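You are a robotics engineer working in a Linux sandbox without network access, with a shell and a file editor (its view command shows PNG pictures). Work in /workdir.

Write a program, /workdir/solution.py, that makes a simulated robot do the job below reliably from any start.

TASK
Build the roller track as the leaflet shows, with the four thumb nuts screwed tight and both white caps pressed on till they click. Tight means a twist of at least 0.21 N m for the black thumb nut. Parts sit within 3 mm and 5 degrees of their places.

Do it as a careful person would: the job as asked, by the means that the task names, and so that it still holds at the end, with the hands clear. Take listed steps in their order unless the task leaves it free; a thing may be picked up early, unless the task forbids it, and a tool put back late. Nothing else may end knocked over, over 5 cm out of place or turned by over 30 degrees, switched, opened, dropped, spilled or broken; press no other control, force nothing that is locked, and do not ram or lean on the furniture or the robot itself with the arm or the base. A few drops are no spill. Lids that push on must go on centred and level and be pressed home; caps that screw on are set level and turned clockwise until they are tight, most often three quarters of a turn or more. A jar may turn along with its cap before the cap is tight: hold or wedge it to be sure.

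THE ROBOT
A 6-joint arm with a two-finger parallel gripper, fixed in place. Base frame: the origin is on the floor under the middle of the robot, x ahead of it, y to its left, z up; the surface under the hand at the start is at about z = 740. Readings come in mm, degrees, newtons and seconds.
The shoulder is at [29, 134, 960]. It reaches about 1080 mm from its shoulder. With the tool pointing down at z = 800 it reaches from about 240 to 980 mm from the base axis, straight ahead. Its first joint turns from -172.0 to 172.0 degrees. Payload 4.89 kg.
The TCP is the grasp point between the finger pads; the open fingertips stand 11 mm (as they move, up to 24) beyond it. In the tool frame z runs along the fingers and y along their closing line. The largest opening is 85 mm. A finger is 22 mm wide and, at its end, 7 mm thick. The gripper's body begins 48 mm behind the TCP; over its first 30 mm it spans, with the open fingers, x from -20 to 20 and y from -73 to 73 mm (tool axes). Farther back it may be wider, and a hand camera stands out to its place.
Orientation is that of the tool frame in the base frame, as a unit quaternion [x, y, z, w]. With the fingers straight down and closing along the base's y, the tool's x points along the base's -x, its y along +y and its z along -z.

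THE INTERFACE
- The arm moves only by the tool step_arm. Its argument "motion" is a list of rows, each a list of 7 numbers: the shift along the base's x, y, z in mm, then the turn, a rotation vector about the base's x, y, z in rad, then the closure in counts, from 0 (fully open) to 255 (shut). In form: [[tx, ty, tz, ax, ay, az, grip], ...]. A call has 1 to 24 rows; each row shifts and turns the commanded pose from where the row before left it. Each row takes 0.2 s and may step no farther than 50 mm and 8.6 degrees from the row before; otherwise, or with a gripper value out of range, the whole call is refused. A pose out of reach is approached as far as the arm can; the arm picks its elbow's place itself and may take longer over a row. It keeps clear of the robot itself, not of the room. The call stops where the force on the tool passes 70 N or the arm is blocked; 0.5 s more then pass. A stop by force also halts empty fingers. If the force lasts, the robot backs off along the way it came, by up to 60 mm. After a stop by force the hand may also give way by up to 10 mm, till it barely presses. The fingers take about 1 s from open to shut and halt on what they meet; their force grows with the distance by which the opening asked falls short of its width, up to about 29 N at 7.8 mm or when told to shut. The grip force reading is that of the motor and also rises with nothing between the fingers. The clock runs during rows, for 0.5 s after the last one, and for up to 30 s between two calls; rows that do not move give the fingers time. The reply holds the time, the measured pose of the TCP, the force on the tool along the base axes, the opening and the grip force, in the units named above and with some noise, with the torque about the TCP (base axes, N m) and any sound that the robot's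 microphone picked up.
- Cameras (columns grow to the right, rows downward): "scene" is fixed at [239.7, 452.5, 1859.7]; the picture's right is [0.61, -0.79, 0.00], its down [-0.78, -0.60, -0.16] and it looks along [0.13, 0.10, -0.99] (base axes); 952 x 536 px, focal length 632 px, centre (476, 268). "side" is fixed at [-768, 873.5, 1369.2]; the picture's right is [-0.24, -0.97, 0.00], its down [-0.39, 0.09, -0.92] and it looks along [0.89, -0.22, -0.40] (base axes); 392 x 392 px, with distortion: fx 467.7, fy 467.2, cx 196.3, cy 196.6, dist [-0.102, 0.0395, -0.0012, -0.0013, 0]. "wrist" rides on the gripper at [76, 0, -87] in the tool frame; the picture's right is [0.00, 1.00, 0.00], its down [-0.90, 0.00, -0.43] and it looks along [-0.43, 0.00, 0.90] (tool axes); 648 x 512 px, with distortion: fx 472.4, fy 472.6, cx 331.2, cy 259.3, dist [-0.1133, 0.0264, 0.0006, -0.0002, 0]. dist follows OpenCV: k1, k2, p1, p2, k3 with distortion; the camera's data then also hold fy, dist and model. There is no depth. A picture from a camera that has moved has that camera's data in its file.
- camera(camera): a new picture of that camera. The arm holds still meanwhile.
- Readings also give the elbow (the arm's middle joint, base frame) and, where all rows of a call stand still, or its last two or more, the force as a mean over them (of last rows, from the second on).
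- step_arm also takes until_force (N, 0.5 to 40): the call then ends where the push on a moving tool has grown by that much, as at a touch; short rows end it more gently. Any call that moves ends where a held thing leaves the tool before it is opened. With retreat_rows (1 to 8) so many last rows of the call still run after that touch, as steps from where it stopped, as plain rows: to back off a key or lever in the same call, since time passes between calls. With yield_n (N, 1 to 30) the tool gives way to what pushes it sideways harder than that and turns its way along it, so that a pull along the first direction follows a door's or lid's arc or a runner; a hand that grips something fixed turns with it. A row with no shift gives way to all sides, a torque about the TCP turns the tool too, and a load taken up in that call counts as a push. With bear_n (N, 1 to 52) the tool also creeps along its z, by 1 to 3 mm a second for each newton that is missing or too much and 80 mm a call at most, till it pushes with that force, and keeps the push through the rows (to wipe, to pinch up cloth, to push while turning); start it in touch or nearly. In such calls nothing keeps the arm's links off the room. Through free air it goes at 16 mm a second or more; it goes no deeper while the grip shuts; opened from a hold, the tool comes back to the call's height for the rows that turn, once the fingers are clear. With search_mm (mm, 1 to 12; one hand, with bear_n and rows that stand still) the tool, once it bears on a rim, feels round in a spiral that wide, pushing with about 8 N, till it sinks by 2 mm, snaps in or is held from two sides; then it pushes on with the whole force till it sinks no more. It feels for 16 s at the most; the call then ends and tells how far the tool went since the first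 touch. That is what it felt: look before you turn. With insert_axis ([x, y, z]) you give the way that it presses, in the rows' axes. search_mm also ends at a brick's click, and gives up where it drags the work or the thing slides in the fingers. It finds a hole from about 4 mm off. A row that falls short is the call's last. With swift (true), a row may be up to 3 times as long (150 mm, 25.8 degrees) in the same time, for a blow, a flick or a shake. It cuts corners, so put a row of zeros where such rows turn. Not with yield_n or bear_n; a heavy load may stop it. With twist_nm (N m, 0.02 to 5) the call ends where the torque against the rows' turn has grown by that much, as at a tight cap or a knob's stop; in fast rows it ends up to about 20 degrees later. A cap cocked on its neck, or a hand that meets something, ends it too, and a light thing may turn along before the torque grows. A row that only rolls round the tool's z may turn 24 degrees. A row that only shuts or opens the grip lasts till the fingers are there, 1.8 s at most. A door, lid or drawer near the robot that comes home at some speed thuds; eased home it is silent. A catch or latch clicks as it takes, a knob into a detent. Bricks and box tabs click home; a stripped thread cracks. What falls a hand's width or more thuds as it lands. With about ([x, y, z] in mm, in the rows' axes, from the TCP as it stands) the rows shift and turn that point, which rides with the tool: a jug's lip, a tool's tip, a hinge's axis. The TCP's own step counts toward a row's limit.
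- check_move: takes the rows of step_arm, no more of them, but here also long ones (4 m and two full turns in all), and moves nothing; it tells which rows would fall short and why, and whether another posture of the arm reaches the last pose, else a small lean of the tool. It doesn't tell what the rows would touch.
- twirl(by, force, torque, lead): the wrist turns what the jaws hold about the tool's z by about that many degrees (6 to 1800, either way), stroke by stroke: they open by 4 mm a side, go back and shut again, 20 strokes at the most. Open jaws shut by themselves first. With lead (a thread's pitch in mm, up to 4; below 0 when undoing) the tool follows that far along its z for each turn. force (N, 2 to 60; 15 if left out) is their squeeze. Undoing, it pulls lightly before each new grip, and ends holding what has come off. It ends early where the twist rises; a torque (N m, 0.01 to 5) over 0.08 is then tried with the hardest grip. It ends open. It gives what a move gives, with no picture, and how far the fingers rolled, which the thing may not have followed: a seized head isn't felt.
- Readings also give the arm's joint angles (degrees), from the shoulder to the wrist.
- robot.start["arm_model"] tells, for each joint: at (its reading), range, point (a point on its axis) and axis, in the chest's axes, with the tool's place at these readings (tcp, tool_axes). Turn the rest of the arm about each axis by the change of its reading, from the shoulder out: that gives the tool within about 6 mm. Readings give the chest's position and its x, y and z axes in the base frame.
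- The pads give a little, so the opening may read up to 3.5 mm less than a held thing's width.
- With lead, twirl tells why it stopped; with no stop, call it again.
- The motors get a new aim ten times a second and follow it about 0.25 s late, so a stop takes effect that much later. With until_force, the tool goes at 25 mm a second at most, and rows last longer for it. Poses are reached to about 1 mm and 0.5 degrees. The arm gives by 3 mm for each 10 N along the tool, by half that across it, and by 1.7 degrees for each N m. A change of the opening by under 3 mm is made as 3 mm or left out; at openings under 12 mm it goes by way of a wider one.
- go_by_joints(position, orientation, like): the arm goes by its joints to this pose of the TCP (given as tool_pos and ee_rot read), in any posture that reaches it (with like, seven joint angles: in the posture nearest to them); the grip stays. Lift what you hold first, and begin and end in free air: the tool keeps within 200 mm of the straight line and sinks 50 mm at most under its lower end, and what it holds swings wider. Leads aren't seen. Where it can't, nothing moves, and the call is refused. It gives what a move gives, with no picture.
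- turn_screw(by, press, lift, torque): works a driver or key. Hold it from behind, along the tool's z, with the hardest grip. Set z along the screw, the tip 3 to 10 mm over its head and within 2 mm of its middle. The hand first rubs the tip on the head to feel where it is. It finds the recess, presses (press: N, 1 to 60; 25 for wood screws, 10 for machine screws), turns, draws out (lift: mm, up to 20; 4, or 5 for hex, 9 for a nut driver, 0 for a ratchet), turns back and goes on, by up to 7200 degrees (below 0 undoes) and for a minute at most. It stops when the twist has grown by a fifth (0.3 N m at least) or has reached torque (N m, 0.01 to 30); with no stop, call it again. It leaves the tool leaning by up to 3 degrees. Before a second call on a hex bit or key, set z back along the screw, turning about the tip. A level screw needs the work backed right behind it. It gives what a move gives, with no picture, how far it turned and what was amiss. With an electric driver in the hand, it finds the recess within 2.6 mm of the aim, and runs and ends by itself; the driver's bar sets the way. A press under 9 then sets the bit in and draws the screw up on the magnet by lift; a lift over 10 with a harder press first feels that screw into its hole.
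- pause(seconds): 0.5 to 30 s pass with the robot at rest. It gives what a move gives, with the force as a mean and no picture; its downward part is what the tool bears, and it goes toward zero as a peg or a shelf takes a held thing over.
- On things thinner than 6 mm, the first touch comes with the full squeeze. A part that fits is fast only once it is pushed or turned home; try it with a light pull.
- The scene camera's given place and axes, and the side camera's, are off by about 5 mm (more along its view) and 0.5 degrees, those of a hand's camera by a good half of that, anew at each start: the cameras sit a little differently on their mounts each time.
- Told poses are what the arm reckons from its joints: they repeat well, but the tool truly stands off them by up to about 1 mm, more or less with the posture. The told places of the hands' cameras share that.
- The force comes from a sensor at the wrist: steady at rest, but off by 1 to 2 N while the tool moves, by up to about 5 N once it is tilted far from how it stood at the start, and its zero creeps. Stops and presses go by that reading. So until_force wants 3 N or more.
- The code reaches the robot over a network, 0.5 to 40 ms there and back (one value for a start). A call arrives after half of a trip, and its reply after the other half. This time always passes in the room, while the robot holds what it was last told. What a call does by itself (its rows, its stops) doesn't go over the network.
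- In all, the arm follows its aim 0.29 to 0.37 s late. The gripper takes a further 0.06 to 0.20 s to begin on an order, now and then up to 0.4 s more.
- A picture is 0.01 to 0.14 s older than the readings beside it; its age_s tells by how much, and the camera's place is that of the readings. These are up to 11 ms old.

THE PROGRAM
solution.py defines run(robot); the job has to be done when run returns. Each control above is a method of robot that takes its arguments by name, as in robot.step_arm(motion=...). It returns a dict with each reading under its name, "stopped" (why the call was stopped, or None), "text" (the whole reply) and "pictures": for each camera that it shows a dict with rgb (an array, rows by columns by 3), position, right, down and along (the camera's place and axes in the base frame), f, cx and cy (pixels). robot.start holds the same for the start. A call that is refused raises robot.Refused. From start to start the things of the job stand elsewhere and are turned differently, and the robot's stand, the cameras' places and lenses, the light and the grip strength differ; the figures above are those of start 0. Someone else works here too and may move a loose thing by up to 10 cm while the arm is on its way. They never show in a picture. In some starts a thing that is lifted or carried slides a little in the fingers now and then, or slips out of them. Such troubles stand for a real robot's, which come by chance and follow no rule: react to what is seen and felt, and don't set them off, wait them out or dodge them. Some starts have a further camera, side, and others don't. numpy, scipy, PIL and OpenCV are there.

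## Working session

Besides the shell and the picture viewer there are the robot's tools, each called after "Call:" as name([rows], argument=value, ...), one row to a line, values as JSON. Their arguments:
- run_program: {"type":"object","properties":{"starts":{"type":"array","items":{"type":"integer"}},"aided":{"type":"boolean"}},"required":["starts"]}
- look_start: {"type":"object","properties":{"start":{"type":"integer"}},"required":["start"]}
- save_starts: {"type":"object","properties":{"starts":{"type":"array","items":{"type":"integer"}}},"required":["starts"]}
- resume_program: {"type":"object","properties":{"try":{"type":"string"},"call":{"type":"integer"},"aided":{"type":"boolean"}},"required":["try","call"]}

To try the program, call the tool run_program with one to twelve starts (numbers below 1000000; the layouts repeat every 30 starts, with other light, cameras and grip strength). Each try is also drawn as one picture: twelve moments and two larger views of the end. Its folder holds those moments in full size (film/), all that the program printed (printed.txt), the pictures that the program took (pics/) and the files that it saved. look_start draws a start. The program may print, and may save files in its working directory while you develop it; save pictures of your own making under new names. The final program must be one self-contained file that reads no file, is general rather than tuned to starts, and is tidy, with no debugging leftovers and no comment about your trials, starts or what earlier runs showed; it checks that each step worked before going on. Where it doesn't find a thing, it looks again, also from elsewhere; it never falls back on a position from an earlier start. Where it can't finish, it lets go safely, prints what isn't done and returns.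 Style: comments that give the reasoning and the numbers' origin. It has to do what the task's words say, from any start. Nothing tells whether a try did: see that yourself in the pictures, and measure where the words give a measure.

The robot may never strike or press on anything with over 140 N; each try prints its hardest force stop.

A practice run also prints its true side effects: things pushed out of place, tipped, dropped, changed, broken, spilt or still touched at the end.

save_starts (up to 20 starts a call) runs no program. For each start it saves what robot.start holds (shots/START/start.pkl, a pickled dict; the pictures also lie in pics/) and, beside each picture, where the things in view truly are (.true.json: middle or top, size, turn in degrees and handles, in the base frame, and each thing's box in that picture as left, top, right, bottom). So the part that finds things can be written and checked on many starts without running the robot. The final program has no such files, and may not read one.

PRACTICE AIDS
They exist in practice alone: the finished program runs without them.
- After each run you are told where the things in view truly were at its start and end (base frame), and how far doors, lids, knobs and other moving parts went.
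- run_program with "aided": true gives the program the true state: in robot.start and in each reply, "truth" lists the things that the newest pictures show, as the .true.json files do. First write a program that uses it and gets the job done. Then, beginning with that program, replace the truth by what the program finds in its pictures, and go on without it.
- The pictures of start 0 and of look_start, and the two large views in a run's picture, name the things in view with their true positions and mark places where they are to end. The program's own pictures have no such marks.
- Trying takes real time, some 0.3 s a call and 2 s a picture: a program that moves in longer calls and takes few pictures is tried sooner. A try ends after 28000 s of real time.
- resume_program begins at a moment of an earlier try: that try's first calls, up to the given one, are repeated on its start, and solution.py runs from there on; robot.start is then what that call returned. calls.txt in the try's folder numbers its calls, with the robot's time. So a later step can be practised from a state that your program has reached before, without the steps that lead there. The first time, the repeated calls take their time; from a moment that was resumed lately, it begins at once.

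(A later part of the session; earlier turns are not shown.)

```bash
    RUN_DOWN = 2180                     # degrees: a nut set on its stud has 7.6 mm to go
    TIGHT = 0.21

    def press(self, point, force):
        """Presses down on a point with the shut fingertips. Gives how far above it they ended."""
        arm, tool = self.arm, self.fingertip(point)
        self.travel(self.aloft(tool))
        arm.grip(0)
        if arm.feel(tool.shifted(-4 * Z), 4):
            arm.bear(force)
        left = arm.at.p[2] - tool.p[2]
        self.rise()
        return left

    def occupant(self, kind, place):
        """The pose of a part of this kind that is seen in its place or on its way into it, or None."""
        views = self.close_views(kind, place)
        heights = (0, 15, 30, 45) if kind.axis is None else (0, 7)
        agreement, pose = measure(kind, [place.shifted(height * Z) for height in heights], views)
        agreement, pose = likeliest(kind, [pose, fit(kind, place, views, FREE, NARROW)], views)
        pose = squared(kind, pose)
        ends = (place.inv() @ pose)(np.outer((1, -1), kind.half * X) * (kind.axis is not Z))
        beside = np.abs(ends[:, :2] - np.outer((1, -1), kind.half[:2] * [kind.axis is not Z, 0])).max()
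        return pose if agreement > 0.5 and beside < 3 and tilt(pose) < 20 and -4 < ends[:, 2].min() < 50 else None

    # Rails, guide bars and the end stop go down over two posts; rollers into two notches.

    def put_block(self, kind, place):
        arm = self.arm
        drop = (PIN_TOP if kind is STOP else STUD_TOP) - (self.plate.inv()(place.p)[2] - kind.half[2])
        # Where the upright hand can't reach, the part is leaned towards the robot. Its holes, 1.4
        # wider than the posts, then take only the posts' ends, and it slides the rest of the way.
        entry = place.shifted(drop * Z)
        goals = [(3 * lean, entry.turned(rotation(self.plate.R[:, 0] * lean), entry(-kind.half[2] * Z)) @ Pose(R=spin))
                 for lean in ([0] if kind is STOP else [0, *range(3, 16)]) for spin in kind.alike]
        part = self.fetch(kind, goals, 15)
        goal, tool = self.bring(goals, 15)
        self.ease(tool, 5, Z, (8, 3))
        if tilt(goal) > 1:
            self.peck(tool)
        else:
            for _ in range(3):          # the search may end where the part has only begun to sink
                arm.bear(10, search=4)
                if not 2 < tool.p[2] - arm.at.p[2] < drop - 2:
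                    break
        if tool.p[2] - arm.at.p[2] < 4.5:
            raise Trouble(f"the {kind.name} did not find the posts")
        self.let_go(kind, 10)
        return part

    def peck(self, tool):
        """Tries for the posts with light touches, 1.5 apart as that is how far the holes' chamfers
        reach. A firm push would wedge a leaning part."""
        for offset in sorted(box((0, 1.5, -1.5), (0, 1.5, -1.5, 3, -3), [0]), key=np.linalg.norm):
            over = tool.shifted(self.plate.R @ offset)
            self.arm.move(over.shifted(4 * Z))
            self.arm.feel(over.shifted(-10 * Z), 3.5, 1.5)
            if tool.p[2] - self.arm.at.p[2] > 4.5:
                return
            self.arm.move(over.shifted(4 * Z))

    def put_roller(self, _, place):
        goals = [(0, place @ Pose(R=spin)) for spin in END_FOR_END]
        part = self.fetch(ROLLER, goals, 35)
        _, tool = self.bring(goals, 35)
        self.ease(tool, 4, Z, (28, 20, -4))
        if self.arm.at.p[2] - tool.p[2] > 2.2:      # its tube or its axle bears on the rail's top
            self.arm.bear(6, search=4)
        if self.arm.at.p[2] - tool.p[2] > 6:        # the notches are 12 deep
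            raise Trouble("the roller did not sink into its notches")
        self.let_go(ROLLER)
        return part

    def settle(self, part, place):
        """Sees that a part is down in its place. A block that has stuck is pressed on its higher end."""
        kind = part.kind
        for _ in range(4):
            part.pose = self.occupant(kind, place)
            if part.pose is None:
                part.pose = place
                break
            ends = part.pose(np.outer((1, -1), X * (kind.half[0] - 35)))
            high = ends[ends[:, 2].argmax()]
            if high[2] - place.p[2] < (4 if kind is ROLLER else 2):
                return
            if kind is ROLLER or self.press(np.r_[high[:2], place.p[2] + kind.half[2]], 12) > high[2] - place.p[2] + 4:
                break
        raise Trouble(f"the {kind.name} is not down in its place")

    # Thumb nuts

    def stroke(self, place):
        """A grasp of a nut, and the yaws through which it can turn it clockwise. The hand stands
        upright where it reaches; else it leans, and swings round the stud like a spanner."""
        options, nut = [], next((part for part in self.parts if part.is_same(Part(NUT, place))), None)
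        for pitch in (0, 15, 25, 32):
            for _, grasp in grasps(NUT, [(Z, 3)], [pitch]):
                runs = [[]]
                for yaw in range(360, -360, -8):
                    tool = place @ Pose(R=rotation(Z * yaw)) @ grasp
                    if self.hand_cost(tool, 30) is not None and self.clearance(tool, NUT.width + 9, nut) > 1.5:
                        runs[-1].append(yaw)
                    else:
                        runs.append([])
                options.append((grasp, max(runs, key=len)))
            grasp, yaws = max(options, key=lambda option: len(option[1]))
            if len(yaws) > 12:
                break
        if len(yaws) < 5:
            raise Trouble("the hand can't turn a nut on this stud")
        return grasp, yaws

    def put_nut(self, _, place):
        grasp, yaws = self.stroke(place)
        goals = [(0, place @ Pose(R=rotation(Z * yaws[0])))]
        part = self.fetch(NUT, goals, 30, [(0, grasp)])
        _, tool = self.bring(goals, 30)
        self.ease(tool, 5, Z, (20, 12))
        self.arm.bear(8, search=3)
        self.release(NUT, 9)            # the stud has centred the nut, so its pose now shows the stud's true axis
        return part

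    def screw(self, part, place):
        arm = self.arm
        grasp, yaws = self.stroke(place)
        axis, top = part.pose.p[:2], place.p[2] + self.LEAD * self.RUN_DOWN / 360

        def at(yaw, more=0):
            z = max(place.p[2], top - self.LEAD * (part.turned + more) / 360)
            return Pose([*axis, z], place.R @ rotation(Z * yaw)) @ grasp

        def go_back(yaw):
            arm.grip(NUT.width + 9)
            arm.move(*[at(back) for back in yaws[::-1] if back > yaw or back == yaws[0]])

        if np.linalg.norm(arm.at.p - at(yaws[0]).p) > 10:
            self.travel(at(yaws[0]).shifted(30 * Z))
            arm.grip(NUT.width + 9)
            if self.ease(at(yaws[0]), 5, Z, (15, 5, 0)):
                raise Trouble("the fingers did not get round the nut on its stud")
        yaw = yaws[0]
        while part.turned < self.RUN_DOWN + 720:
            go_back(yaw)
            arm.grip(0)
            if not self.holding(NUT):
                part.mounted = False
                self.let_go(NUT, 9)
                raise Trouble("the nut is not on its stud")
            near = part.turned + yaws[0] - yaws[-1] > self.RUN_DOWN - 200
            arm.send(arm.rows([at(yaw, yaws[0] - yaw) for yaw in yaws[1:]], 10), twist_nm=0.15 if near else 0.3)
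            stiff = bool(arm.stopped)
            yaw = min(range(yaws[-1], yaws[0] + 1), key=lambda yaw: np.linalg.norm(at(yaw).R - arm.at.R))
            part.turned += yaws[0] - yaw
            if not part.mounted and (part.turned > 500 or stiff):
                if not arm.feel(arm.aim.shifted(4 * Z), 4, 1):
                    arm.feel(arm.aim.shifted(-6 * Z), 4, 1)
                    self.let_go(NUT, 9)
                    raise Trouble("the nut has not caught its thread")
                part.mounted = True
            if stiff or part.turned > self.RUN_DOWN + 100:
                go_back(yaw)
                twist, yaw = self.tighten(at, yaws)
                if twist > self.TIGHT + 0.04:
                    self.let_go(NUT, 9)
                    if part.turned < self.RUN_DOWN - 400:
                        raise Trouble("the nut is stuck above the guide bar")
                    return
                part.turned += yaws[0] - yaw
        self.let_go(NUT, 9)
        raise Trouble("the nut does not get tight")

    def tighten(self, at, yaws):
        """Turns on in small steps till the twist is well over what is asked, or the pads have slid
        over a corner of the nut, which is all that they can give. No stop by torque is used, as the
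        hand springs back after one. Gives the greatest twist and the yaw reached, with the jaws open."""
        arm, axis = self.arm, (at(0).p + at(180).p) / 2

        def moment():
            return (arm.torque + cross((arm.at.p - axis) / 1000, arm.force))[2]

        zero = moment()
        arm.grip(0)
        steps, twists = np.arange(yaws[0] - 3, max(yaws[0] - 45, yaws[-1]), -3), []
        for yaw in steps:
            arm.send(arm.rows([at(yaw)], 10) + [np.zeros(6)] * 2)
            twists.append(moment())
            if twists[-1] - zero > 0.33:
                break
        arm.grip(NUT.width + 9)
        # The sensor's zero changes with the hand's turn, so it is taken before and after.
        return max(twists - np.linspace(zero, moment(), len(twists) + 1)[1:]), yaw

    # Caps

    def put_cap(self, _, place):
        arm = self.arm
        goals = [(0, place @ Pose(R=spin)) for spin in CAP.alike]
        part = self.fetch(CAP, goals, 30)
        _, tool = self.bring(goals, 30)
        self.ease(tool, 5, Z, (20, 12))
        arm.sounds.clear()
        arm.bear(10, search=3)
        if arm.at.p[2] - tool.p[2] > 7.5:
            raise Trouble("the cap did not find its pin")
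        self.let_go(CAP)
        return part

    def click(self, part, place):
        """The pads slide at some 13 N and a push fit may want 24, so the fingertips press the cap home."""
        left = self.press(place(CAP.half[2] * Z), 30)
        if abs(left) > 1.5 or not self.arm.sounds:
            raise Trouble("the cap has not clicked home")

    # The whole

    def steps(self):
        """(name, kind, seat) in the leaflet's order. The rails' notches open towards each other."""
        sides = ((1, "far"), (-1, "near"))
        return ([(f"{name} rail", RAIL, seat(0, side * STUD_Y, 12, 90 + 90 * side)) for side, name in sides]
                + [(f"roller {i + 1}", ROLLER, seat(x, 0, 16, 90)) for i, x in enumerate(NOTCHES)]
                + [(f"{name} guide bar", BAR, seat(0, side * STUD_Y, 32)) for side, name in sides]
                + [(f"thumb nut {i + 1}", NUT, seat(x * STUD_X, y * STUD_Y, 48))
                   for i, (x, y) in enumerate(((-1, -1), (1, -1), (1, 1), (-1, 1)))]
                + [("end stop", STOP, seat(STUD_X, 0, 23, 90))]
                + [(f"{name} cap", CAP, seat(STUD_X, side * PIN_Y, 54.5)) for side, name in sides])

    def mount_part(self, name, kind, where):
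        """One step, tried till it has worked. A part that has slipped may have fallen into its
        place, so after trouble that is looked at first."""
        put = {ROLLER: self.put_roller, NUT: self.put_nut, CAP: self.put_cap}.get(kind, self.put_block)
        finish = {NUT: self.screw, CAP: self.click}.get(kind, self.settle)
        part, troubled = None, False
        for _ in range(8):
            try:
                if troubled:
                    self.recover()
                if troubled and not (part and part.mounted):
                    pose = self.occupant(kind, self.plate @ where)
                    part = pose and Part(kind, pose)
                    if part:
                        self.parts, self.lost = [other for other in self.parts if other.mounted] + [part], None
                part = part or put(kind, self.plate @ where)
                finish(part, self.plate @ where)
                part.pose, part.mounted = self.plate @ where, True
                self.follow_plate()
                return
            except Trouble as trouble:
                print(f"{name}: {trouble}")
                troubled = True
        raise Trouble(f"the {name} could not be fitted")
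EOF
sed -i 's/self.kind, self.pose, self.mounted = kind, pose, False/self.kind, self.pose, self.mounted = kind, pose, False\n        self.turned = 0                 # degrees that a nut has been screwed on/' src/p5_bench.py
```

```text
(no output)
```

```bash
cd /workdir; ls; wc -l src/*.py dev/*.py; cat src/p1*.py
```

```text
L
dev
pics
runs
shots
solution.py
src
start0
  115 src/p1_geometry.py
  147 src/p2_kit.py
  217 src/p3_vision.py
  137 src/p4_arm.py
  361 src/p5_bench.py
  279 src/p6_handling.py
  265 src/p7_job.py
   32 dev/base.py
   11 dev/crop.py
   42 dev/geo.py
   92 dev/harness.py
   11 dev/mont.py
   24 dev/rect.py
   28 dev/util.py
  147 dev/vis.py
 1908 total
import functools
import itertools

import cv2
import numpy as np
from scipy.spatial.transform import Rotation

# ---------------------------------------------------------------------------------------------
# Geometry (mm and degrees throughout)
# ---------------------------------------------------------------------------------------------

X, Y, Z = np.eye(3)


def unit(v):
    return v / np.maximum(np.linalg.norm(v, axis=-1, keepdims=True), 1e-12)


def cross(a, b):
    """As np.cross for two vectors, but many times faster."""
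    return np.array([a[1] * b[2] - a[2] * b[1], a[2] * b[0] - a[0] * b[2], a[0] * b[1] - a[1] * b[0]])


def rotation(vector):
    """The matrix of a rotation vector in degrees."""
    return cv2.Rodrigues(np.radians(np.asarray(vector, float)))[0]


def rotation_vector(R):
    return np.degrees(Rotation.from_matrix(R).as_rotvec())


def level(v):
    """The level direction of a vector."""
    return unit(v * [1, 1, 0])


def angle(a, b):
    return np.degrees(np.arctan2(np.linalg.norm(cross(a, b)), a @ b))


def bearing(a, b):
    """The turn about the vertical that leads from direction a to direction b."""
    return np.degrees(np.arctan2(cross(a, b)[2], a[:2] @ b[:2]))


def swing(a, b):
    """The least rotation that takes direction a to direction b."""
    axis = cross(a, b)
    if np.linalg.norm(axis) < 1e-9:
        axis = cross(a, X if abs(a[0]) < 0.9 else Y)
    return rotation(unit(axis) * angle(a, b))


def axes(x, z):
    """The frame with this z, and its x as near to the given x as can be."""
    y = unit(cross(z, x))
    return np.column_stack([cross(y, z), y, z])


def ramp(value, low, high):
    return np.clip((value - low) / (high - low), 0, 1)


class Pose:
    """A place p and axes R. Calling it takes points from its own frame to the outer one."""

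    def __init__(self, p=(0, 0, 0), R=np.eye(3)):
        self.p, self.R = np.array(p, float), np.array(R, float)

    def __call__(self, points):
        return np.asarray(points, float) @ self.R.T + self.p

    def __matmul__(self, other):
        return Pose(self(other.p), self.R @ other.R)

    def inv(self):
        return Pose(-self.R.T @ self.p, self.R.T)

    def shifted(self, by):
        return Pose(self.p + by, self.R)

    def turned(self, R, about):
        return Pose(about + R @ (self.p - about), R @ self.R)

    def nudged(self, x):
        """Moved along (x[:3]) and turned about (x[3:]) its own axes."""
        return self @ Pose(x[:3], rotation(x[3:]))


def box(xs, ys, zs):
    return np.array(list(itertools.product(xs, ys, zs)), float)


def ring(radius, z, x=0, y=0):
    a = np.linspace(0, 2 * np.pi, 32, endpoint=False)
    return np.column_stack([x + radius * np.cos(a), y + radius * np.sin(a), np.full(32, z)])


def rectangle(xs, ys, z):
    return box(xs, ys, [z])[[0, 1, 3, 2]]


def lathe(*profile):
    """The corners of a round body about z, from (radius, z) pairs."""
    return np.vstack([ring(radius, z) for radius, z in profile])


def box_distance(points, pose, half):
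    outside = np.abs((points - pose.p) @ pose.R) - half
    return np.linalg.norm(np.maximum(outside, 0), axis=-1) + np.minimum(outside.max(-1), 0)


def tilt(pose, up=Z):
    return angle(pose.R[:, 2], up)
```

```bash
cd /workdir; cat src/p2*.py; cat dev/harness.py
```

```text
# ---------------------------------------------------------------------------------------------
# The kit and the hand, as measured in close pictures
# ---------------------------------------------------------------------------------------------

# The plate's frame: origin in the middle of its top, x towards the two pins, y towards the leaflet.
PLATE = (155.5, 97.5)
MAT_X, MAT_Y = (-430, 430), (-225, 115)
MAT_Z, TABLE_Z = -14, -26
PLATE_OVER_FLOOR = 766                  # the table's 740 and the 26 above
STUD_X, STUD_Y, STUD_TOP = 140, 85, 49
PIN_Y, PIN_TOP = 28, 55
NOTCHES = (-112.5, -67.5, -22.5, 22.5, 67.5, 112.5)


def turns(axis, *degrees):
    return [rotation(axis * d) for d in degrees]


def both(first, then):
    return [b @ a for a in first for b in then]


class Kind:
    """One sort of part. Its frame is at its middle, with z up as it is mounted and x lengthwise.

    band     the range of z in which the pads are to hold it; they always close along its y
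    holds    the places along it at which it may be held, towards the camera's side of the hand
    lies     the rotations in which it may be found lying
    alike    the rotations that leave it the same
    axis     the axis that it is round about, if any
    hulls    the convex pieces that make its outline
    creases  closed lines on its faces, each with the face's normal; holes the same for dark patches
    """

    def __init__(self, name, colour, count, size, band, lies, alike, holds=(0,), axis=None,
                 hulls=None, creases=(), holes=()):
        self.name, self.colour, self.count, self.half = name, colour, count, np.array(size) / 2
        self.band, self.holds, self.lies, self.alike, self.axis = band, holds, lies, alike, axis
        self.corners = box(*zip(-self.half, self.half))
        self.hulls, self.creases, self.holes = hulls or [self.corners], creases, holes
        self.points = np.vstack(self.hulls)
        self.width = size[1]


def block(name, colour, count, size, hole_x, notches=(), **more):
    x, y, z = np.array(size) / 2
    holes = [(ring(4.7, side * z, end * hole_x), side * Z) for side in (1, -1) for end in (1, -1)]
    creases = [(rectangle((-x, x), (-y, y), side * z), side * Z) for side in (1, -1)]
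    creases += [(rectangle((-x, x), (-z, z), side * y)[:, [0, 2, 1]], side * Y) for side in (1, -1)]
    # A notch runs in by 11 from the rail's +y side. It is 12 wide at the top and 8.6 below, and 12 deep.
    for at, side in itertools.product(notches, (1, -1)):
        creases += [(box([at + 6 * side], (y - 10, y - 3), [z]), Z), (box([at + 4.3 * side], [y], (z - 3, z - 10)), Y)]
    return Kind(name, colour, count, size, creases=creases, holes=holes, **more)


def end_ring(end):
    """The upper side of the black ring, 3 wide, at one end of a roller's tube."""
    arc = ring(12.5, 71 * end)[np.arange(-5, 6), ::-1]
    return np.vstack([arc, arc[::-1] + 3 * end * X]), Z


END_FOR_END = turns(Z, 0, 180)
ANY_SPIN = turns(Z, *range(0, 360, 15))
ANY_WAY_UP = turns(X, 0, 180) + both(turns(X, 45, 90), ANY_SPIN[::3])
RAIL = block("rail", "blue", 2, (304, 18, 24), STUD_X, NOTCHES, band=(-6, 12), holds=(0, 45, -45),
             lies=both(turns(X, 0, 90, -90, 180), END_FOR_END), alike=turns(Z, 0))
BAR = block("guide bar", "yellow", 2, (304, 18, 16), STUD_X, band=(0, 8), holds=(0, 45, -45),
            lies=turns(X, 0, 90), alike=END_FOR_END)
STOP = block("end stop", "red", 1, (90, 16, 46), PIN_Y, band=(10, 23), lies=turns(X, 0, 90), alike=END_FOR_END)
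NUT = Kind("thumb nut", "black", 4, (29.5, 29.5, 16), band=(-3, 8), lies=ANY_WAY_UP, alike=ANY_SPIN, axis=Z,
           hulls=[lathe((14.75, -3), (14.75, 8)), lathe((8, -8), (8, -3))],
           holes=[(ring(4.25, 8), Z), (ring(4.25, -8), -Z)])
CAP = Kind("cap", "white", 2, (16, 16, 17), band=(-8.5, 5.5), lies=ANY_WAY_UP, alike=ANY_SPIN, axis=Z,
           hulls=[lathe((8, -8.5), (8, 5.5), (5, 8.5))], holes=[(ring(4.2, -8.5), -Z)])
ROLLER = Kind("roller", "steel", 6, (172, 25, 25), band=(-5, 5), holds=(0,), lies=turns(X, 0), axis=X,
              alike=both(END_FOR_END, turns(X, 0, *range(-30, 31, 4))), holes=[end_ring(1), end_ring(-1)],
              hulls=[lathe((12.5, -71), (12.5, 71))[:, ::-1], lathe((4, -86), (4, 86))[:, ::-1]])
KINDS = (RAIL, BAR, STOP, ROLLER, NUT, CAP)
BASE = Kind("base plate", "grey", 1, (2 * PLATE[0], 2 * PLATE[1], -MAT_Z), band=None, lies=None, alike=None,
            hulls=[box((-PLATE[0], PLATE[0]), (-PLATE[1], PLATE[1]), (MAT_Z, 0))])


def solids(*spans):
    """(middle, half sizes) of boxes that are given by their ranges in x, y and z."""
    return [(Pose(np.mean(span, 1)), np.ptp(span, axis=1) / 2) for span in spans]


# The table, the mat and the cradle's two wooden sides stay put; the plate, with its posts, can slide.
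FURNITURE = solids(((-900, 900), (MAT_Y[0] - 40, 600), (TABLE_Z - 80, TABLE_Z)), (MAT_X, MAT_Y, (-60, MAT_Z)),
                   *[((x - 4, x + 4), (-210, 100), (MAT_Z, 5)) for x in (225, 385)])
POSTS = [(x * STUD_X, y * STUD_Y, STUD_TOP) for x in (1, -1) for y in (1, -1)]
POSTS += [(STUD_X, y * PIN_Y, PIN_TOP) for y in (1, -1)]
# All that the finished track can hide of the plate's edges: rails with bars, nuts, and the end stop.
TRACK = [box((-152, 152), (y - 9, y + 9), (0, 40)) for y in (STUD_Y, -STUD_Y)]
TRACK += [box((x - 15, x + 15), (y - 15, y + 15), (45, 56)) for x, y, _ in POSTS[:4]]
TRACK += [box((STUD_X - 8, STUD_X + 8), (-45, 45), (0, 63))]
FITTINGS = solids(((-PLATE[0], PLATE[0]), (-PLATE[1], PLATE[1]), (-60, 0)),
                  *[((x - 4, x + 4), (y - 4, y + 4), (0, top)) for x, y, top in POSTS])

STEEPEST = 67                           # leaning farther, the gripper's body meets the table

# The wrist camera in the tool's frame, as the robot tells it.
CAMERA = Pose((76.4, 0.05, -86.7), [[0, -0.90266, -0.43036], [1, 0, 0], [0, -0.43036, 0.90266]])


def tip_length(opening):
    """How far the fingertips stand beyond the TCP: they swing on links 57 mm long."""
    return 24.5 - 57.15 + np.sqrt(57.15 ** 2 - (opening / 2 - 6.1) ** 2)


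def finger_hulls(opening):
    """Pad, back, knuckle and links of both fingers, each as the corners of a sheared box."""
    h, t = opening / 2, tip_length(opening)

    def piece(width, z0, ys0, z1, ys1):
        return np.vstack([box((-width, width), ys0, [z0]), box((-width, width), ys1, [z1])])

    pieces = [piece(11, t, (h, h + 7), t - 38, (h, h + 7)),
              piece(8, t - 5, (h + 7, h + 12), t - 38, (h + 7, h + 16)),
              piece(20, t - 36, (h + 1, h + 19), t - 52, (h + 1, h + 19)),
              piece(20, t - 46, (h + 3, h + 33), -85, (8, 52 + h / 2))]
    return [corners * [1, side, 1] for side in (1, -1) for corners in pieces]


def fill(corners, spacing):
    """Points on the skin of a sheared box, at most `spacing` apart."""
    grid = corners.reshape(2, 2, 2, 3)
    for axis in range(3):
        first, last = np.split(grid, 2, axis)
        n = int(np.linalg.norm(last - first, axis=-1).max() / spacing) + 2
        grid = np.concatenate([first + t * (last - first) for t in np.linspace(0, 1, n)], axis)
    skin = np.ones(grid.shape[:3], bool)
    skin[1:-1, 1:-1, 1:-1] = False
    return grid[skin]


@functools.lru_cache(None)
def finger_points(opening):
    # Pads and backs come near the studs, 8 thick, so their points lie closer than that.
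    return np.vstack([fill(hull, 6 if i % 4 < 2 else 14) for i, hull in enumerate(finger_hulls(opening))])


# Balls (x, y, z, radius) round the gripper's body, the camera and the wrist, in the tool's frame.
HAND_BALLS = np.array([[0, 0, -115, 42], [0, 0, -150, 42], [0, 0, -190, 48], [0, 0, -242, 62],
                       [85, 0, -105, 32], [50, 0, -130, 25]], float)

"""Development only: logs calls and fits, saves overlays and checkpoints."""
import sys; sys.path.insert(0,'/workdir/dev')
import util
from util import *
import traceback, copy
LOG=open('log.txt','w',buffering=1)
T0=time.time()
STATE={'n':0,'job':None,'t':0,'img':0}
def log(*a): print(*a,file=LOG)
def say(*a): print(*a); log('!!!',*a)
util.print=say
def loc(p):
    j=STATE['job']; return j.plate.inv()(p) if j is not None and j.plate is not None else np.array(p)
def ploc(pose):
    j=STATE['job']; q=j.plate.inv()@pose; return f'{q.p} {rotation_vector(q.R)}'
def short(t): return t.replace("the force on the tool changed by as much as was asked; the commanded pose now lies on the row's line, as far along as the tool got",'FORCE')[:500]
class Spy:
    def __init__(s,robot): s._r=robot; s.start=robot.start; s.Refused=robot.Refused
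    def __getattr__(s,name):
        f=getattr(s._r,name)
        def call(**kw):
            r=f(**kw); STATE['n']+=1
            if 'tool_pos' in r:
                STATE['t']=r.get('clock',0); STATE['last']=r
                o={k:v for k,v in kw.items() if k!='motion'}
                j=STATE['job']; R=j.plate.R if j is not None and j.plate is not None else np.eye(3)
                extra=[l for l in r['text'].split('\n') if not l.startswith(('clock','tool_pos','ee_rot','ft_','opening','grip_force','joint angles','elbow','chest','joints allow','mean force'))]
                log(f"   #{STATE['n']} t{r['clock']:.0f}/{time.time()-T0:.0f} {name if name!='step_arm' else len(kw['motion'])} {o or ''} at {loc(r['tool_pos']).round(1)} F {(np.array(r.get('mean force',r['ft_force']))@R).round(1)} T {(np.array(r['ft_torque'])@R)} op {r['opening']}/{r['grip_force']:.0f} {short(' | '.join(extra))}")
            elif name=='camera' and kw['camera']=='wrist':
                STATE['pic']=STATE['n']; STATE['truth']=r.get('truth')
            return r
        return call
def dump(tag,kind,pose,views):
    STATE['img']+=1; os.makedirs('fits',exist_ok=True)
    ims=[overlay(v,kind,pose,420,half=min(330,np.ptp(v.project(pose(kind.points)),axis=0).max()/2+25)) for v in views[:4]]
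    save(f"fits/{STATE['n']:04d}_{tag}.jpg",ims,len(ims))
_bf=util.best_fit
def best_fit_(kind,guesses,views,*a,**k):
    sc,pose=_bf(kind,guesses,views,*a,**k); who=sys._getframe(1).f_code.co_name
    if who not in('survey','<listcomp>'):
        d=guesses[0].inv()@pose
        log(f'  fit[{who}] {kind.name} {sc:.2f} {ploc(pose)} d={d.p} {rotation_vector(d.R)}'); dump(who,kind,pose,views)
        if STATE.get('truth'):
            ref=guesses[0] if who=='check_hold' else pose; T=STATE['truth']; T=T['things'] if isinstance(T,dict) else T
            c=[t for t in T if kind.name in json.dumps(t)]
            if c:
                t=min(c,key=lambda t:np.linalg.norm(np.array(t['centre'])-ref.p))
                log('    TRUE-est (own axes)',ref.inv()(t['centre']).round(1),{k:v for k,v in t.items() if k not in('centre','box','name','size')})
    return sc,pose
util.best_fit=best_fit_
def trace(cls,name,after=None):
    f=getattr(cls,name)
    def g(self,*a,**k):
        t0=time.time(); log(f'> {name}',*[getattr(x,'name',None) or (x.kind.name if isinstance(x,Part) else x if isinstance(x,(int,float,str)) else '') for x in a])
        try: r=f(self,*a,**k)
        except Trouble as e: log(f'! {name}: {e}'); raise
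        if after: log(f'< {name} [{time.time()-t0:.1f}s]',after(self,r,*a))
        return r
    setattr(cls,name,g)
trace(Bench,'find_plate',lambda s,r:f'{s.plate.p@rotation(-45*Z)} {rotation_vector(s.plate.R)} mount {s.mount.p} {rotation_vector(s.mount.R)}')
trace(Bench,'survey',lambda s,r,*a:'\n'+'\n'.join(f"     {'?' if p in s.doubtful else 'M' if p.mounted else ' '} {p.kind.name} {ploc(p.pose)}" for p in s.parts+s.doubtful))
trace(Handling,'plan',lambda s,r,*a: None if r is None else f'tool {loc((r[0]@r[1]).p)} tilt {tilt(r[0]@r[1],-Z):.0f} roll {s.arm.roll(r[0]@r[1]):.0f} pitch {tilt(r[1],-Z):.0f} grasp {r[1].p} margin {r[2]}')
for n in ('take','bring','let_go','restage','topple','recover','put_down'): trace(Handling,n)
for n in ('settle',): trace(Job,n)
trace(Job,'press',lambda s,r,*a:r); trace(Job,'tighten',lambda s,r,*a:r); trace(Job,'stroke',lambda s,r,*a:(tilt(r[0],-Z),r[1][0],r[1][-1]))
def drive(job,first=0,last=99):
    try:
        for i,(name,action) in enumerate(job.steps()):
            if first<=i<=last:
                log('##### STEP',i,name); job.attempt(name,action); checkpoint(job,str(i))
        print('all done')
    except Exception as e:
        log(traceback.format_exc()); print('FAILED',repr(e))
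def checkpoint(job,name):
    P=lambda p:(p.p,p.R); ix=lambda k:KINDS.index(k)
    d=dict(n=STATE['n'],plate=P(job.plate),mount=P(job.mount),closure=job.arm.closure,aim=P(job.arm.aim),hub=job.arm.hub,fixtures=[(P(a),b) for a,b in job.fixtures],
        parts=[(ix(p.kind),P(p.pose),p.mounted,p is job.held) for p in job.parts],doubtful=[(ix(p.kind),P(p.pose)) for p in job.doubtful],grasp=job.grasp and P(job.grasp),last={k:v for k,v in STATE['last'].items() if k!='pictures'})
    pickle.dump(d,open(f'cp_{name}.pk','wb')); log(f"=== checkpoint {name} after call {STATE['n']}")
def restore(robot,f,cls=None):
    d=pickle.load(open(f,'rb')); spy=Spy(robot); STATE['last']=d['last']
    spy.start={**d['last'],'chest position':np.zeros(3),'arm_model':{'point':[d['hub']]}}
    job=(cls or Job)(spy); STATE['job']=job; STATE['n']=d['n']
    job.plate,job.mount=Pose(*d['plate']),Pose(*d['mount']); job.arm.closure=d['closure']; job.arm.aim=Pose(*d['aim']); job.fixtures=[(Pose(*a),b) for a,b in d['fixtures']]
    for k,p,m,h in d['parts']:
        part=Part(KINDS[k],Pose(*p)); part.mounted=m; job.parts.append(part)
        if h: job.held=part
    job.doubtful=[Part(KINDS[k],Pose(*p)) for k,p in d['doubtful']]; job.grasp=d['grasp'] and Pose(*d['grasp'])
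    return job
def begin(robot):
    job=Job(Spy(robot)); STATE['job']=job; return job
def snap(job,name,cam='scene'):
    cv2.imwrite(name+'.png',job.robot.camera(camera=cam)['pictures'][cam]['rgb'][...,::-1])
```

```bash
cd /workdir; cat src/p3*.py; cat src/p4*.py
```

```text
# ---------------------------------------------------------------------------------------------
# Pictures
# ---------------------------------------------------------------------------------------------

class View:
    """A picture with its camera. For the wrist camera, opening tells what the fingers hide and
    mount how the camera really sits against its told place."""

    def __init__(self, picture, opening=None, mount=Pose()):
        self.rgb = picture["rgb"].astype(np.float32)
        u, _, vt = np.linalg.svd(np.column_stack([picture[k] for k in ("right", "down", "along")]))
        self.told = Pose(picture["position"], u @ vt)
        self.tool = self.told @ CAMERA.inv()
        self.f = np.array([picture["f"], picture.get("fy", picture["f"])])
        self.c = np.array([picture["cx"], picture["cy"]])
        self.dist = np.array(picture.get("dist", np.zeros(5)), float)
        self.opening = opening
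        self.maps = {}
        self.set_mount(mount)

    def set_mount(self, mount, margin=4):
        self.pose = self.told @ mount
        self.free = np.zeros(self.rgb.shape[:2], np.uint8)
        self.free[3:-3, 3:-3] = 1
        if self.opening is not None:
            self.hide([self.tool(hull) for hull in finger_hulls(self.opening)], margin)

    def hide(self, hulls, margin):
        for hull in hulls:
            outline = cv2.convexHull(self.project(hull).astype(np.int32))
            cv2.fillConvexPoly(self.free, outline, 0)
            cv2.polylines(self.free, [outline], True, 0, 2 * margin)

    def flat(self, points, pose=None):
        pose = pose or self.pose
        d = (points - pose.p) @ pose.R
        return d[..., :2] / np.maximum(d[..., 2:], 1.0)

    def project(self, points, pose=None):
        flat = self.flat(points, pose)
        x, y = flat[..., 0], flat[..., 1]
        k1, k2, p1, p2, k3 = self.dist
        r2 = np.minimum(x * x + y * y, 1.2)     # beyond the corners the lens model folds back
        g = 1 + r2 * (k1 + r2 * (k2 + r2 * k3))
        bent = [x * g + p2 * r2 + 2 * x * (p1 * y + p2 * x), y * g + p1 * r2 + 2 * y * (p1 * y + p2 * x)]
        return np.clip(np.stack(bent, -1) * self.f + self.c, -2e4, 2e4)

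    def likeness(self, colour):
        """0 to 1 for each pixel. Ratios of the channels don't mind shadows; the mat, whose green
        is known, takes out the camera's cast and exposure."""
        if colour not in self.maps:
            log = np.log(cv2.GaussianBlur(self.rgb, (0, 0), 1.0) + 4)
            light = log[..., 1]
            a, b = light - log[..., 0], log[..., 2] - light
            mat = (a > 0.3) & (b < 0) & (b > -0.45)
            if mat.mean() > 0.02:
                a, b = a - np.median(a[mat]) + 0.55, b - np.median(b[mat]) - 0.15
            light = light - (np.median(light[mat]) if mat.mean() > 0.02 else np.log(75))
            grey = ramp(np.hypot(a - 0.09, b - 0.07), 0.32, 0.18)
            self.maps = {"green": ramp(a - b, 0.3, 0.6) * ramp(a, 0.1, 0.3), "blue": ramp(b, 0.3, 0.55),
                         "yellow": ramp(-b, 0.55, 0.95), "red": ramp(-a, 0.35, 0.85),
                         "black": grey * ramp(light, 0.3, 0), "white": grey * ramp(light, -0.1, 0.35),
                         "steel": grey * ramp(light, -0.5, -0.1), "grey": grey, "dark": -light}
            self.maps = {name: image.astype(np.float32) for name, image in self.maps.items()}
        return self.maps[colour]


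def sample(image, pixels):
    pixels = pixels.astype(np.float32)
    return cv2.remap(image, pixels[..., 0], pixels[..., 1], cv2.INTER_LINEAR)


def along_line(view, pose, corners, spacing=3):
    """Points about every `spacing` px round a closed line, with their pixels and outward normals."""
    ahead = np.roll(corners, -1, 0) - corners
    px = view.project(pose(corners))
    ends = np.concatenate([[0], np.cumsum(np.linalg.norm(np.roll(px, -1, 0) - px, axis=1) + 1e-9)])
    n = int(np.clip(ends[-1] / spacing, 12, 500))
    s = (np.arange(n) + 0.5) * ends[-1] / n
    i = np.searchsorted(ends, s) - 1
    points = corners[i] + ahead[i] * ((s - ends[i]) / (ends[i + 1] - ends[i]))[:, None]
    pixels = view.project(pose(points))
    tangents = unit(view.project(pose(points + 0.1 * unit(ahead[i]))) - pixels)
    sense = 1 if cv2.contourArea(view.flat(pose(corners)).astype(np.float32), oriented=True) > 0 else -1
    return points, pixels, tangents[:, ::-1] * [sense, -sense]


def find_edges(view, image, pixels, normals, reach, least):
    """The strongest step within reach across each normal, to a fraction of a pixel. In a colour
    picture any step counts, in a likeness only a fall. Also tells which points could be seen and
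    which had a step of at least `least`."""
    steps = np.arange(-reach - 1.5, reach + 1.6, 0.5)
    lines = pixels[:, None] + steps[None, :, None] * normals[:, None]
    sideways = (normals[:, ::-1] * [1, -1])[:, None]
    profile = sum(sample(image, lines + k * sideways) for k in (-1.2, 0, 1.2)) / 3
    slope = profile[:, :-4] - profile[:, 4:]
    slope = np.linalg.norm(slope, axis=-1) if slope.ndim == 3 else slope
    at = steps[2:-2]
    k = np.argmax(slope[:, 1:-1] * (1 - 0.3 * (at[1:-1] / reach) ** 2), 1) + 1
    a, b, c = (slope[np.arange(len(k)), k + d] for d in (-1, 0, 1))
    offset = at[k] + 0.5 * np.clip(0.5 * (c - a) / np.maximum(2 * b - a - c, 1e-6), -1, 1)
    found = pixels + offset[:, None] * normals
    seen = (sample(view.free, np.stack([pixels, found], 1)) > 0).all(1)
    return found, seen, seen & (b > least) & (b >= 0.97 * np.maximum(a, c))


def solve(residuals, spread, scale, so_far=0):
    """The step that best clears the residuals, with Cauchy weights against false edges. spread is
    how far each unknown is expected to go in all, so_far how far it has gone."""
    n = len(spread)
    hold = np.diag(1 / np.asarray(spread, float) ** 2)
    x = np.zeros(n)
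    r = residuals(x)
    J = np.column_stack([(residuals(1e-3 * e) - r) / 1e-3 for e in np.eye(n)])
    for _ in range(6):
        e = r + J @ x
        w = 1 / (1 + (e / scale) ** 2)
        x = x - np.linalg.solve(J.T @ (J * w[:, None]) + hold, J.T @ (w * e) + hold @ (x + so_far))
    return x


def visible_lines(view, kind, pose):
    """(sort, points, pixels, normals) for each line of a part that this view should show."""
    outlines = [hull[cv2.convexHull(view.flat(pose(hull)).astype(np.float32), returnPoints=False)[:, 0]]
                for hull in kind.hulls]
    for corners in outlines:
        points, pixels, normals = along_line(view, pose, corners)
        outer = np.ones(len(points), bool)
        for other in outlines:
            if other is not corners:
                shape = view.project(pose(other)).astype(np.float32)
                outer &= [cv2.pointPolygonTest(shape, tuple(p), False) < 0 for p in pixels]
        if outer.any():
            yield "outline", points[outer], pixels[outer], normals[outer]
    eye = pose.inv()(view.pose.p)
    for sort, lines in (("crease", kind.creases), ("hole", kind.holes)):
        for corners, normal in lines:
            if unit(eye - corners.mean(0)) @ normal > 0.3:
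                yield sort, *along_line(view, pose, corners, 1.5 if sort == "hole" else 3)


def match_lines(view, kind, pose, reach):
    """Where the part's lines really are. From afar only the part's colour and the dark of its
    holes tell its edges from others; close up the plain picture is sharper."""
    for sort, points, pixels, normals in visible_lines(view, kind, pose):
        if sort == "hole":
            edges = find_edges(view, view.likeness("dark"), pixels, normals, min(reach, 6), 0.08)
        elif reach <= 3:
            edges = find_edges(view, view.rgb, pixels, normals, reach, 7)
        elif sort == "outline":
            edges = find_edges(view, view.likeness(kind.colour), pixels, normals, reach, 0.12)
        else:
            continue
        yield sort, points, pixels, normals, *edges


FREE, FLAT = (20, 20, 20, 30, 30, 30), (20, 20, 0.01, 0.01, 0.01, 5)
WIDE, NARROW = (24, 12, 6, 4, 3, 2, 2), (5, 3, 3, 2, 2)


def fit(kind, pose, views, spread=FREE, reaches=WIDE):
    """Draws a part's pose onto its edges in the views, looking for them within so many px each time.
    spread: see solve; along and about the part's axes."""
    if kind.axis is not None:           # a spin about its own axis doesn't show
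        spread = np.where(np.r_[0, 0, 0, kind.axis], 0.01, spread)
    moved = np.zeros(6)
    for reach in reaches:
        matches = []
        for view in views:
            lines = [(points[good], found[good], normals[good])
                     for _, points, _, normals, found, _, good in match_lines(view, kind, pose, reach)]
            if lines:
                matches.append((view, *map(np.vstack, zip(*lines))))
        if not matches:
            break

        def residuals(x):
            there = pose.nudged(x)
            return np.concatenate([((view.project(there(points)) - found) * normals).sum(1)
                                   for view, points, found, normals in matches])

        step = solve(residuals, spread, max(0.5, reach / 4), moved)
        pose, moved = pose.nudged(step), moved + step
    return pose


def judge(kind, pose, views):
    """How well the views bear a pose out, as (evidence, agreement). The evidence ranks poses: each
    point of a line adds to it if an edge is there and takes from it if not, so a pose gains nothing
    by hiding holes and notches. The agreement, from 0 to 1, tells a part from a look-alike."""
    hits = {"colour": [], "outline": [], "crease": [], "hole": []}
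    for view in views:
        for sort, _, pixels, normals, found, seen, good in match_lines(view, kind, pose, 3):
            hits[sort].extend((good * np.exp(-((found - pixels) ** 2).sum(1) / 3))[seen])
            if sort == "outline":
                hits["colour"].extend(sample(view.likeness(kind.colour), (pixels - 3 * normals)[None])[0][seen])
    if len(hits["outline"]) < 20:
        return -np.inf, 0.0
    evidence = sum(np.sum(hits[sort]) - 0.4 * len(hits[sort]) for sort in ("outline", "crease", "hole"))
    return evidence, np.sqrt(np.mean(hits["colour"]) * np.mean(hits["outline"] + hits["hole"]))


def likeliest(kind, poses, views):
    """The agreement and the pose of the one with the most evidence."""
    (_, agreement), pose = max(((judge(kind, pose, views), pose) for pose in poses), key=lambda result: result[0])
    return agreement, pose


def measure(kind, guesses, views):
    """The best fit from any of the guesses, with its agreement. Shaded sides can draw a free fit
    askew, so each guess is also fitted without letting it tip at first."""
    poses = [fit(kind, guess, views) for guess in guesses]
    for guess in guesses:
        untipped = fit(kind, guess, views, np.r_[FREE[:3], np.where(np.abs(guess.R[2]) > 0.9, 30, 0.01)])
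        poses.append(fit(kind, untipped, views, FREE, NARROW))
    return likeliest(kind, poses, views)


# ---------------------------------------------------------------------------------------------
# The arm
# ---------------------------------------------------------------------------------------------

class Trouble(Exception):
    """A step did not go as it should."""


class Arm:
    """Moves, and what the arm can reach.

    The arm misses its commanded pose by up to 2 mm: steadily within one place, but with 0.3 mm of
    scatter from move to move. So `aim`, the pose that the commands lead to, is carried along from
    row to row, and mended by the mean of the misses since the last long move."""

    # From arm_model: the wrist's middle lies 242 behind the TCP and 134 beside the plane of the
    # arm, a link of 100 joins it to the forearm, and upper arm and forearm span 817 when straight.
    HAND, SIDE, LINK = 242, 134, 100
    STRETCH = (260, 810)
    ROLL = 160                          # the last joint turns 175 either way

    def __init__(self, robot):
        self.robot = robot
        self.hub = np.add(robot.start["chest position"], robot.start["arm_model"]["point"][0])
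        self.closure, self.sounds = 0, []
        self.read(robot.start)
        self.aim, self.readings = self.at, 1

    def read(self, reply):
        self.at = Pose(reply["tool_pos"], Rotation.from_quat(reply["ee_rot"]).as_matrix())
        self.opening = reply["opening"]
        self.force, self.torque = np.array(reply["ft_force"]), np.array(reply["ft_torque"])
        self.stopped, self.short = reply["stopped"], "out of reach" in reply["text"]
        if reply.get("heard"):
            self.sounds.append(reply["heard"])

    def wrist(self, p, z):
        """The wrist link's direction, the forearm's end and the arm's stretch for a TCP at p along z."""
        w = p - self.HAND * z - self.hub
        heading = np.arctan2(w[1], w[0]) - np.arcsin(min(1, self.SIDE / np.hypot(w[0], w[1])))
        side = np.array([-np.sin(heading), np.cos(heading), 0])
        link = unit(cross(side, z))
        end = w + self.LINK * link - self.SIDE * side
        return link, self.hub + end, np.linalg.norm(end)

    def roll(self, pose):
        link = self.wrist(pose.p, pose.R[:, 2])[0]
        return np.degrees(np.arctan2(-link @ pose.R[:, 1], link @ pose.R[:, 0]))

    def with_roll(self, p, z, roll):
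        return Pose(p, rotation(z * roll) @ axes(self.wrist(p, z)[0], z))

    def reaches(self, pose):
        stretch = self.wrist(pose.p, pose.R[:, 2])[2]
        return self.STRETCH[0] < stretch < self.STRETCH[1] and abs(self.roll(pose)) < self.ROLL

    def balls(self, pose, opening):
        """Middles and radii of points and balls that cover the hand and the wrist's joints."""
        link, end, _ = self.wrist(pose.p, pose.R[:, 2])
        fingers = finger_points(round(opening))
        joint = pose.p - self.HAND * pose.R[:, 2] + self.LINK * link
        return (np.vstack([pose(fingers), pose(HAND_BALLS[:, :3]), joint, end]),
                np.concatenate([np.zeros(len(fingers)), HAND_BALLS[:, 3], [62, 62]]))

    def send(self, rows, **options):
        """Runs rows, 24 to a call, till they end or the arm stops."""
        for i in range(0, len(rows), 24):
            motion = [[*map(float, row), self.closure] for row in rows[i:i + 24]]
            try:
                self.read(self.robot.step_arm(motion=motion, **options))
            except self.robot.Refused as refusal:
                raise Trouble(f"a move was refused: {refusal}") from None
            if self.stopped or self.short:
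                self.aim = self.at
                if "left the tool" in (self.stopped or ""):
                    raise Trouble("the part has slipped out of the fingers")
                return
            for row in rows[i:i + 24]:
                self.aim = Pose(self.aim.p + row[:3], rotation(np.degrees(row[3:])) @ self.aim.R)

    def rows(self, poses, step, turn=8.5):
        rows, last = [], self.aim
        for pose in poses:
            shift, twist = pose.p - last.p, rotation_vector(pose.R @ last.R.T)
            n = int(max(np.linalg.norm(shift) / step, np.linalg.norm(twist) / turn)) + 1
            rows += [np.concatenate([shift, np.radians(twist)]) / n] * n
            last = pose
        return rows

    def mend(self):
        self.readings += 1
        self.aim = self.aim.shifted((self.at.p - self.aim.p) / self.readings)

    def move(self, *poses, step=45):
        """Through free air. The last row stands still, as the arm follows its aim 0.35 s late."""
        rows = self.rows(poses, step)
        self.send(rows + [np.zeros(6)])
        if np.linalg.norm(self.at.p - poses[-1].p) > 8:
            raise Trouble(f"the arm fell short: {self.stopped or 'out of reach'}")
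        if np.linalg.norm(np.abs(rows).sum(0) * [1, 1, 1, 600, 600, 600]) > 70:
            self.aim, self.readings = self.at, 0
        self.mend()

    def feel(self, pose, force, step=3):
        """Straight towards a pose till the push has grown by `force`. Tells whether it has."""
        start = self.aim
        self.send(self.rows([pose], step), until_force=force)
        if self.stopped:                # the commanded pose stays on the line, as far along as the tool got
            way = unit(pose.p - start.p)
            self.aim = pose.shifted(way * (way @ (self.at.p - pose.p)))
        return bool(self.stopped)

    def bear(self, force, search=None):
        """Presses straight down, feeling round in a spiral of that width if it is given."""
        options = {"search_mm": search} if search else {}
        self.send([np.zeros(6)] * 3, bear_n=force, insert_axis=[0, 0, -1], **options)
        self.aim = self.at

    def rest(self):
        """Stands still, which gives the force as a mean."""
        self.send([np.zeros(6)] * 2)

    def grip(self, opening):
        """The opening falls evenly from 85 at count 0; asking for 0 gives the firmest hold."""
        closure = int(round(255 * (1 - opening / 85)))
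        if closure != self.closure:
            self.closure = closure
            self.rest()

    def picture(self, mount):
        reply = self.robot.camera(camera="wrist")
        view = View(reply["pictures"]["wrist"], self.opening, mount)
        self.at = view.tool             # the picture's axes have one more digit than ee_rot
        self.aim = Pose(self.aim.p, self.at.R)
        return view
```

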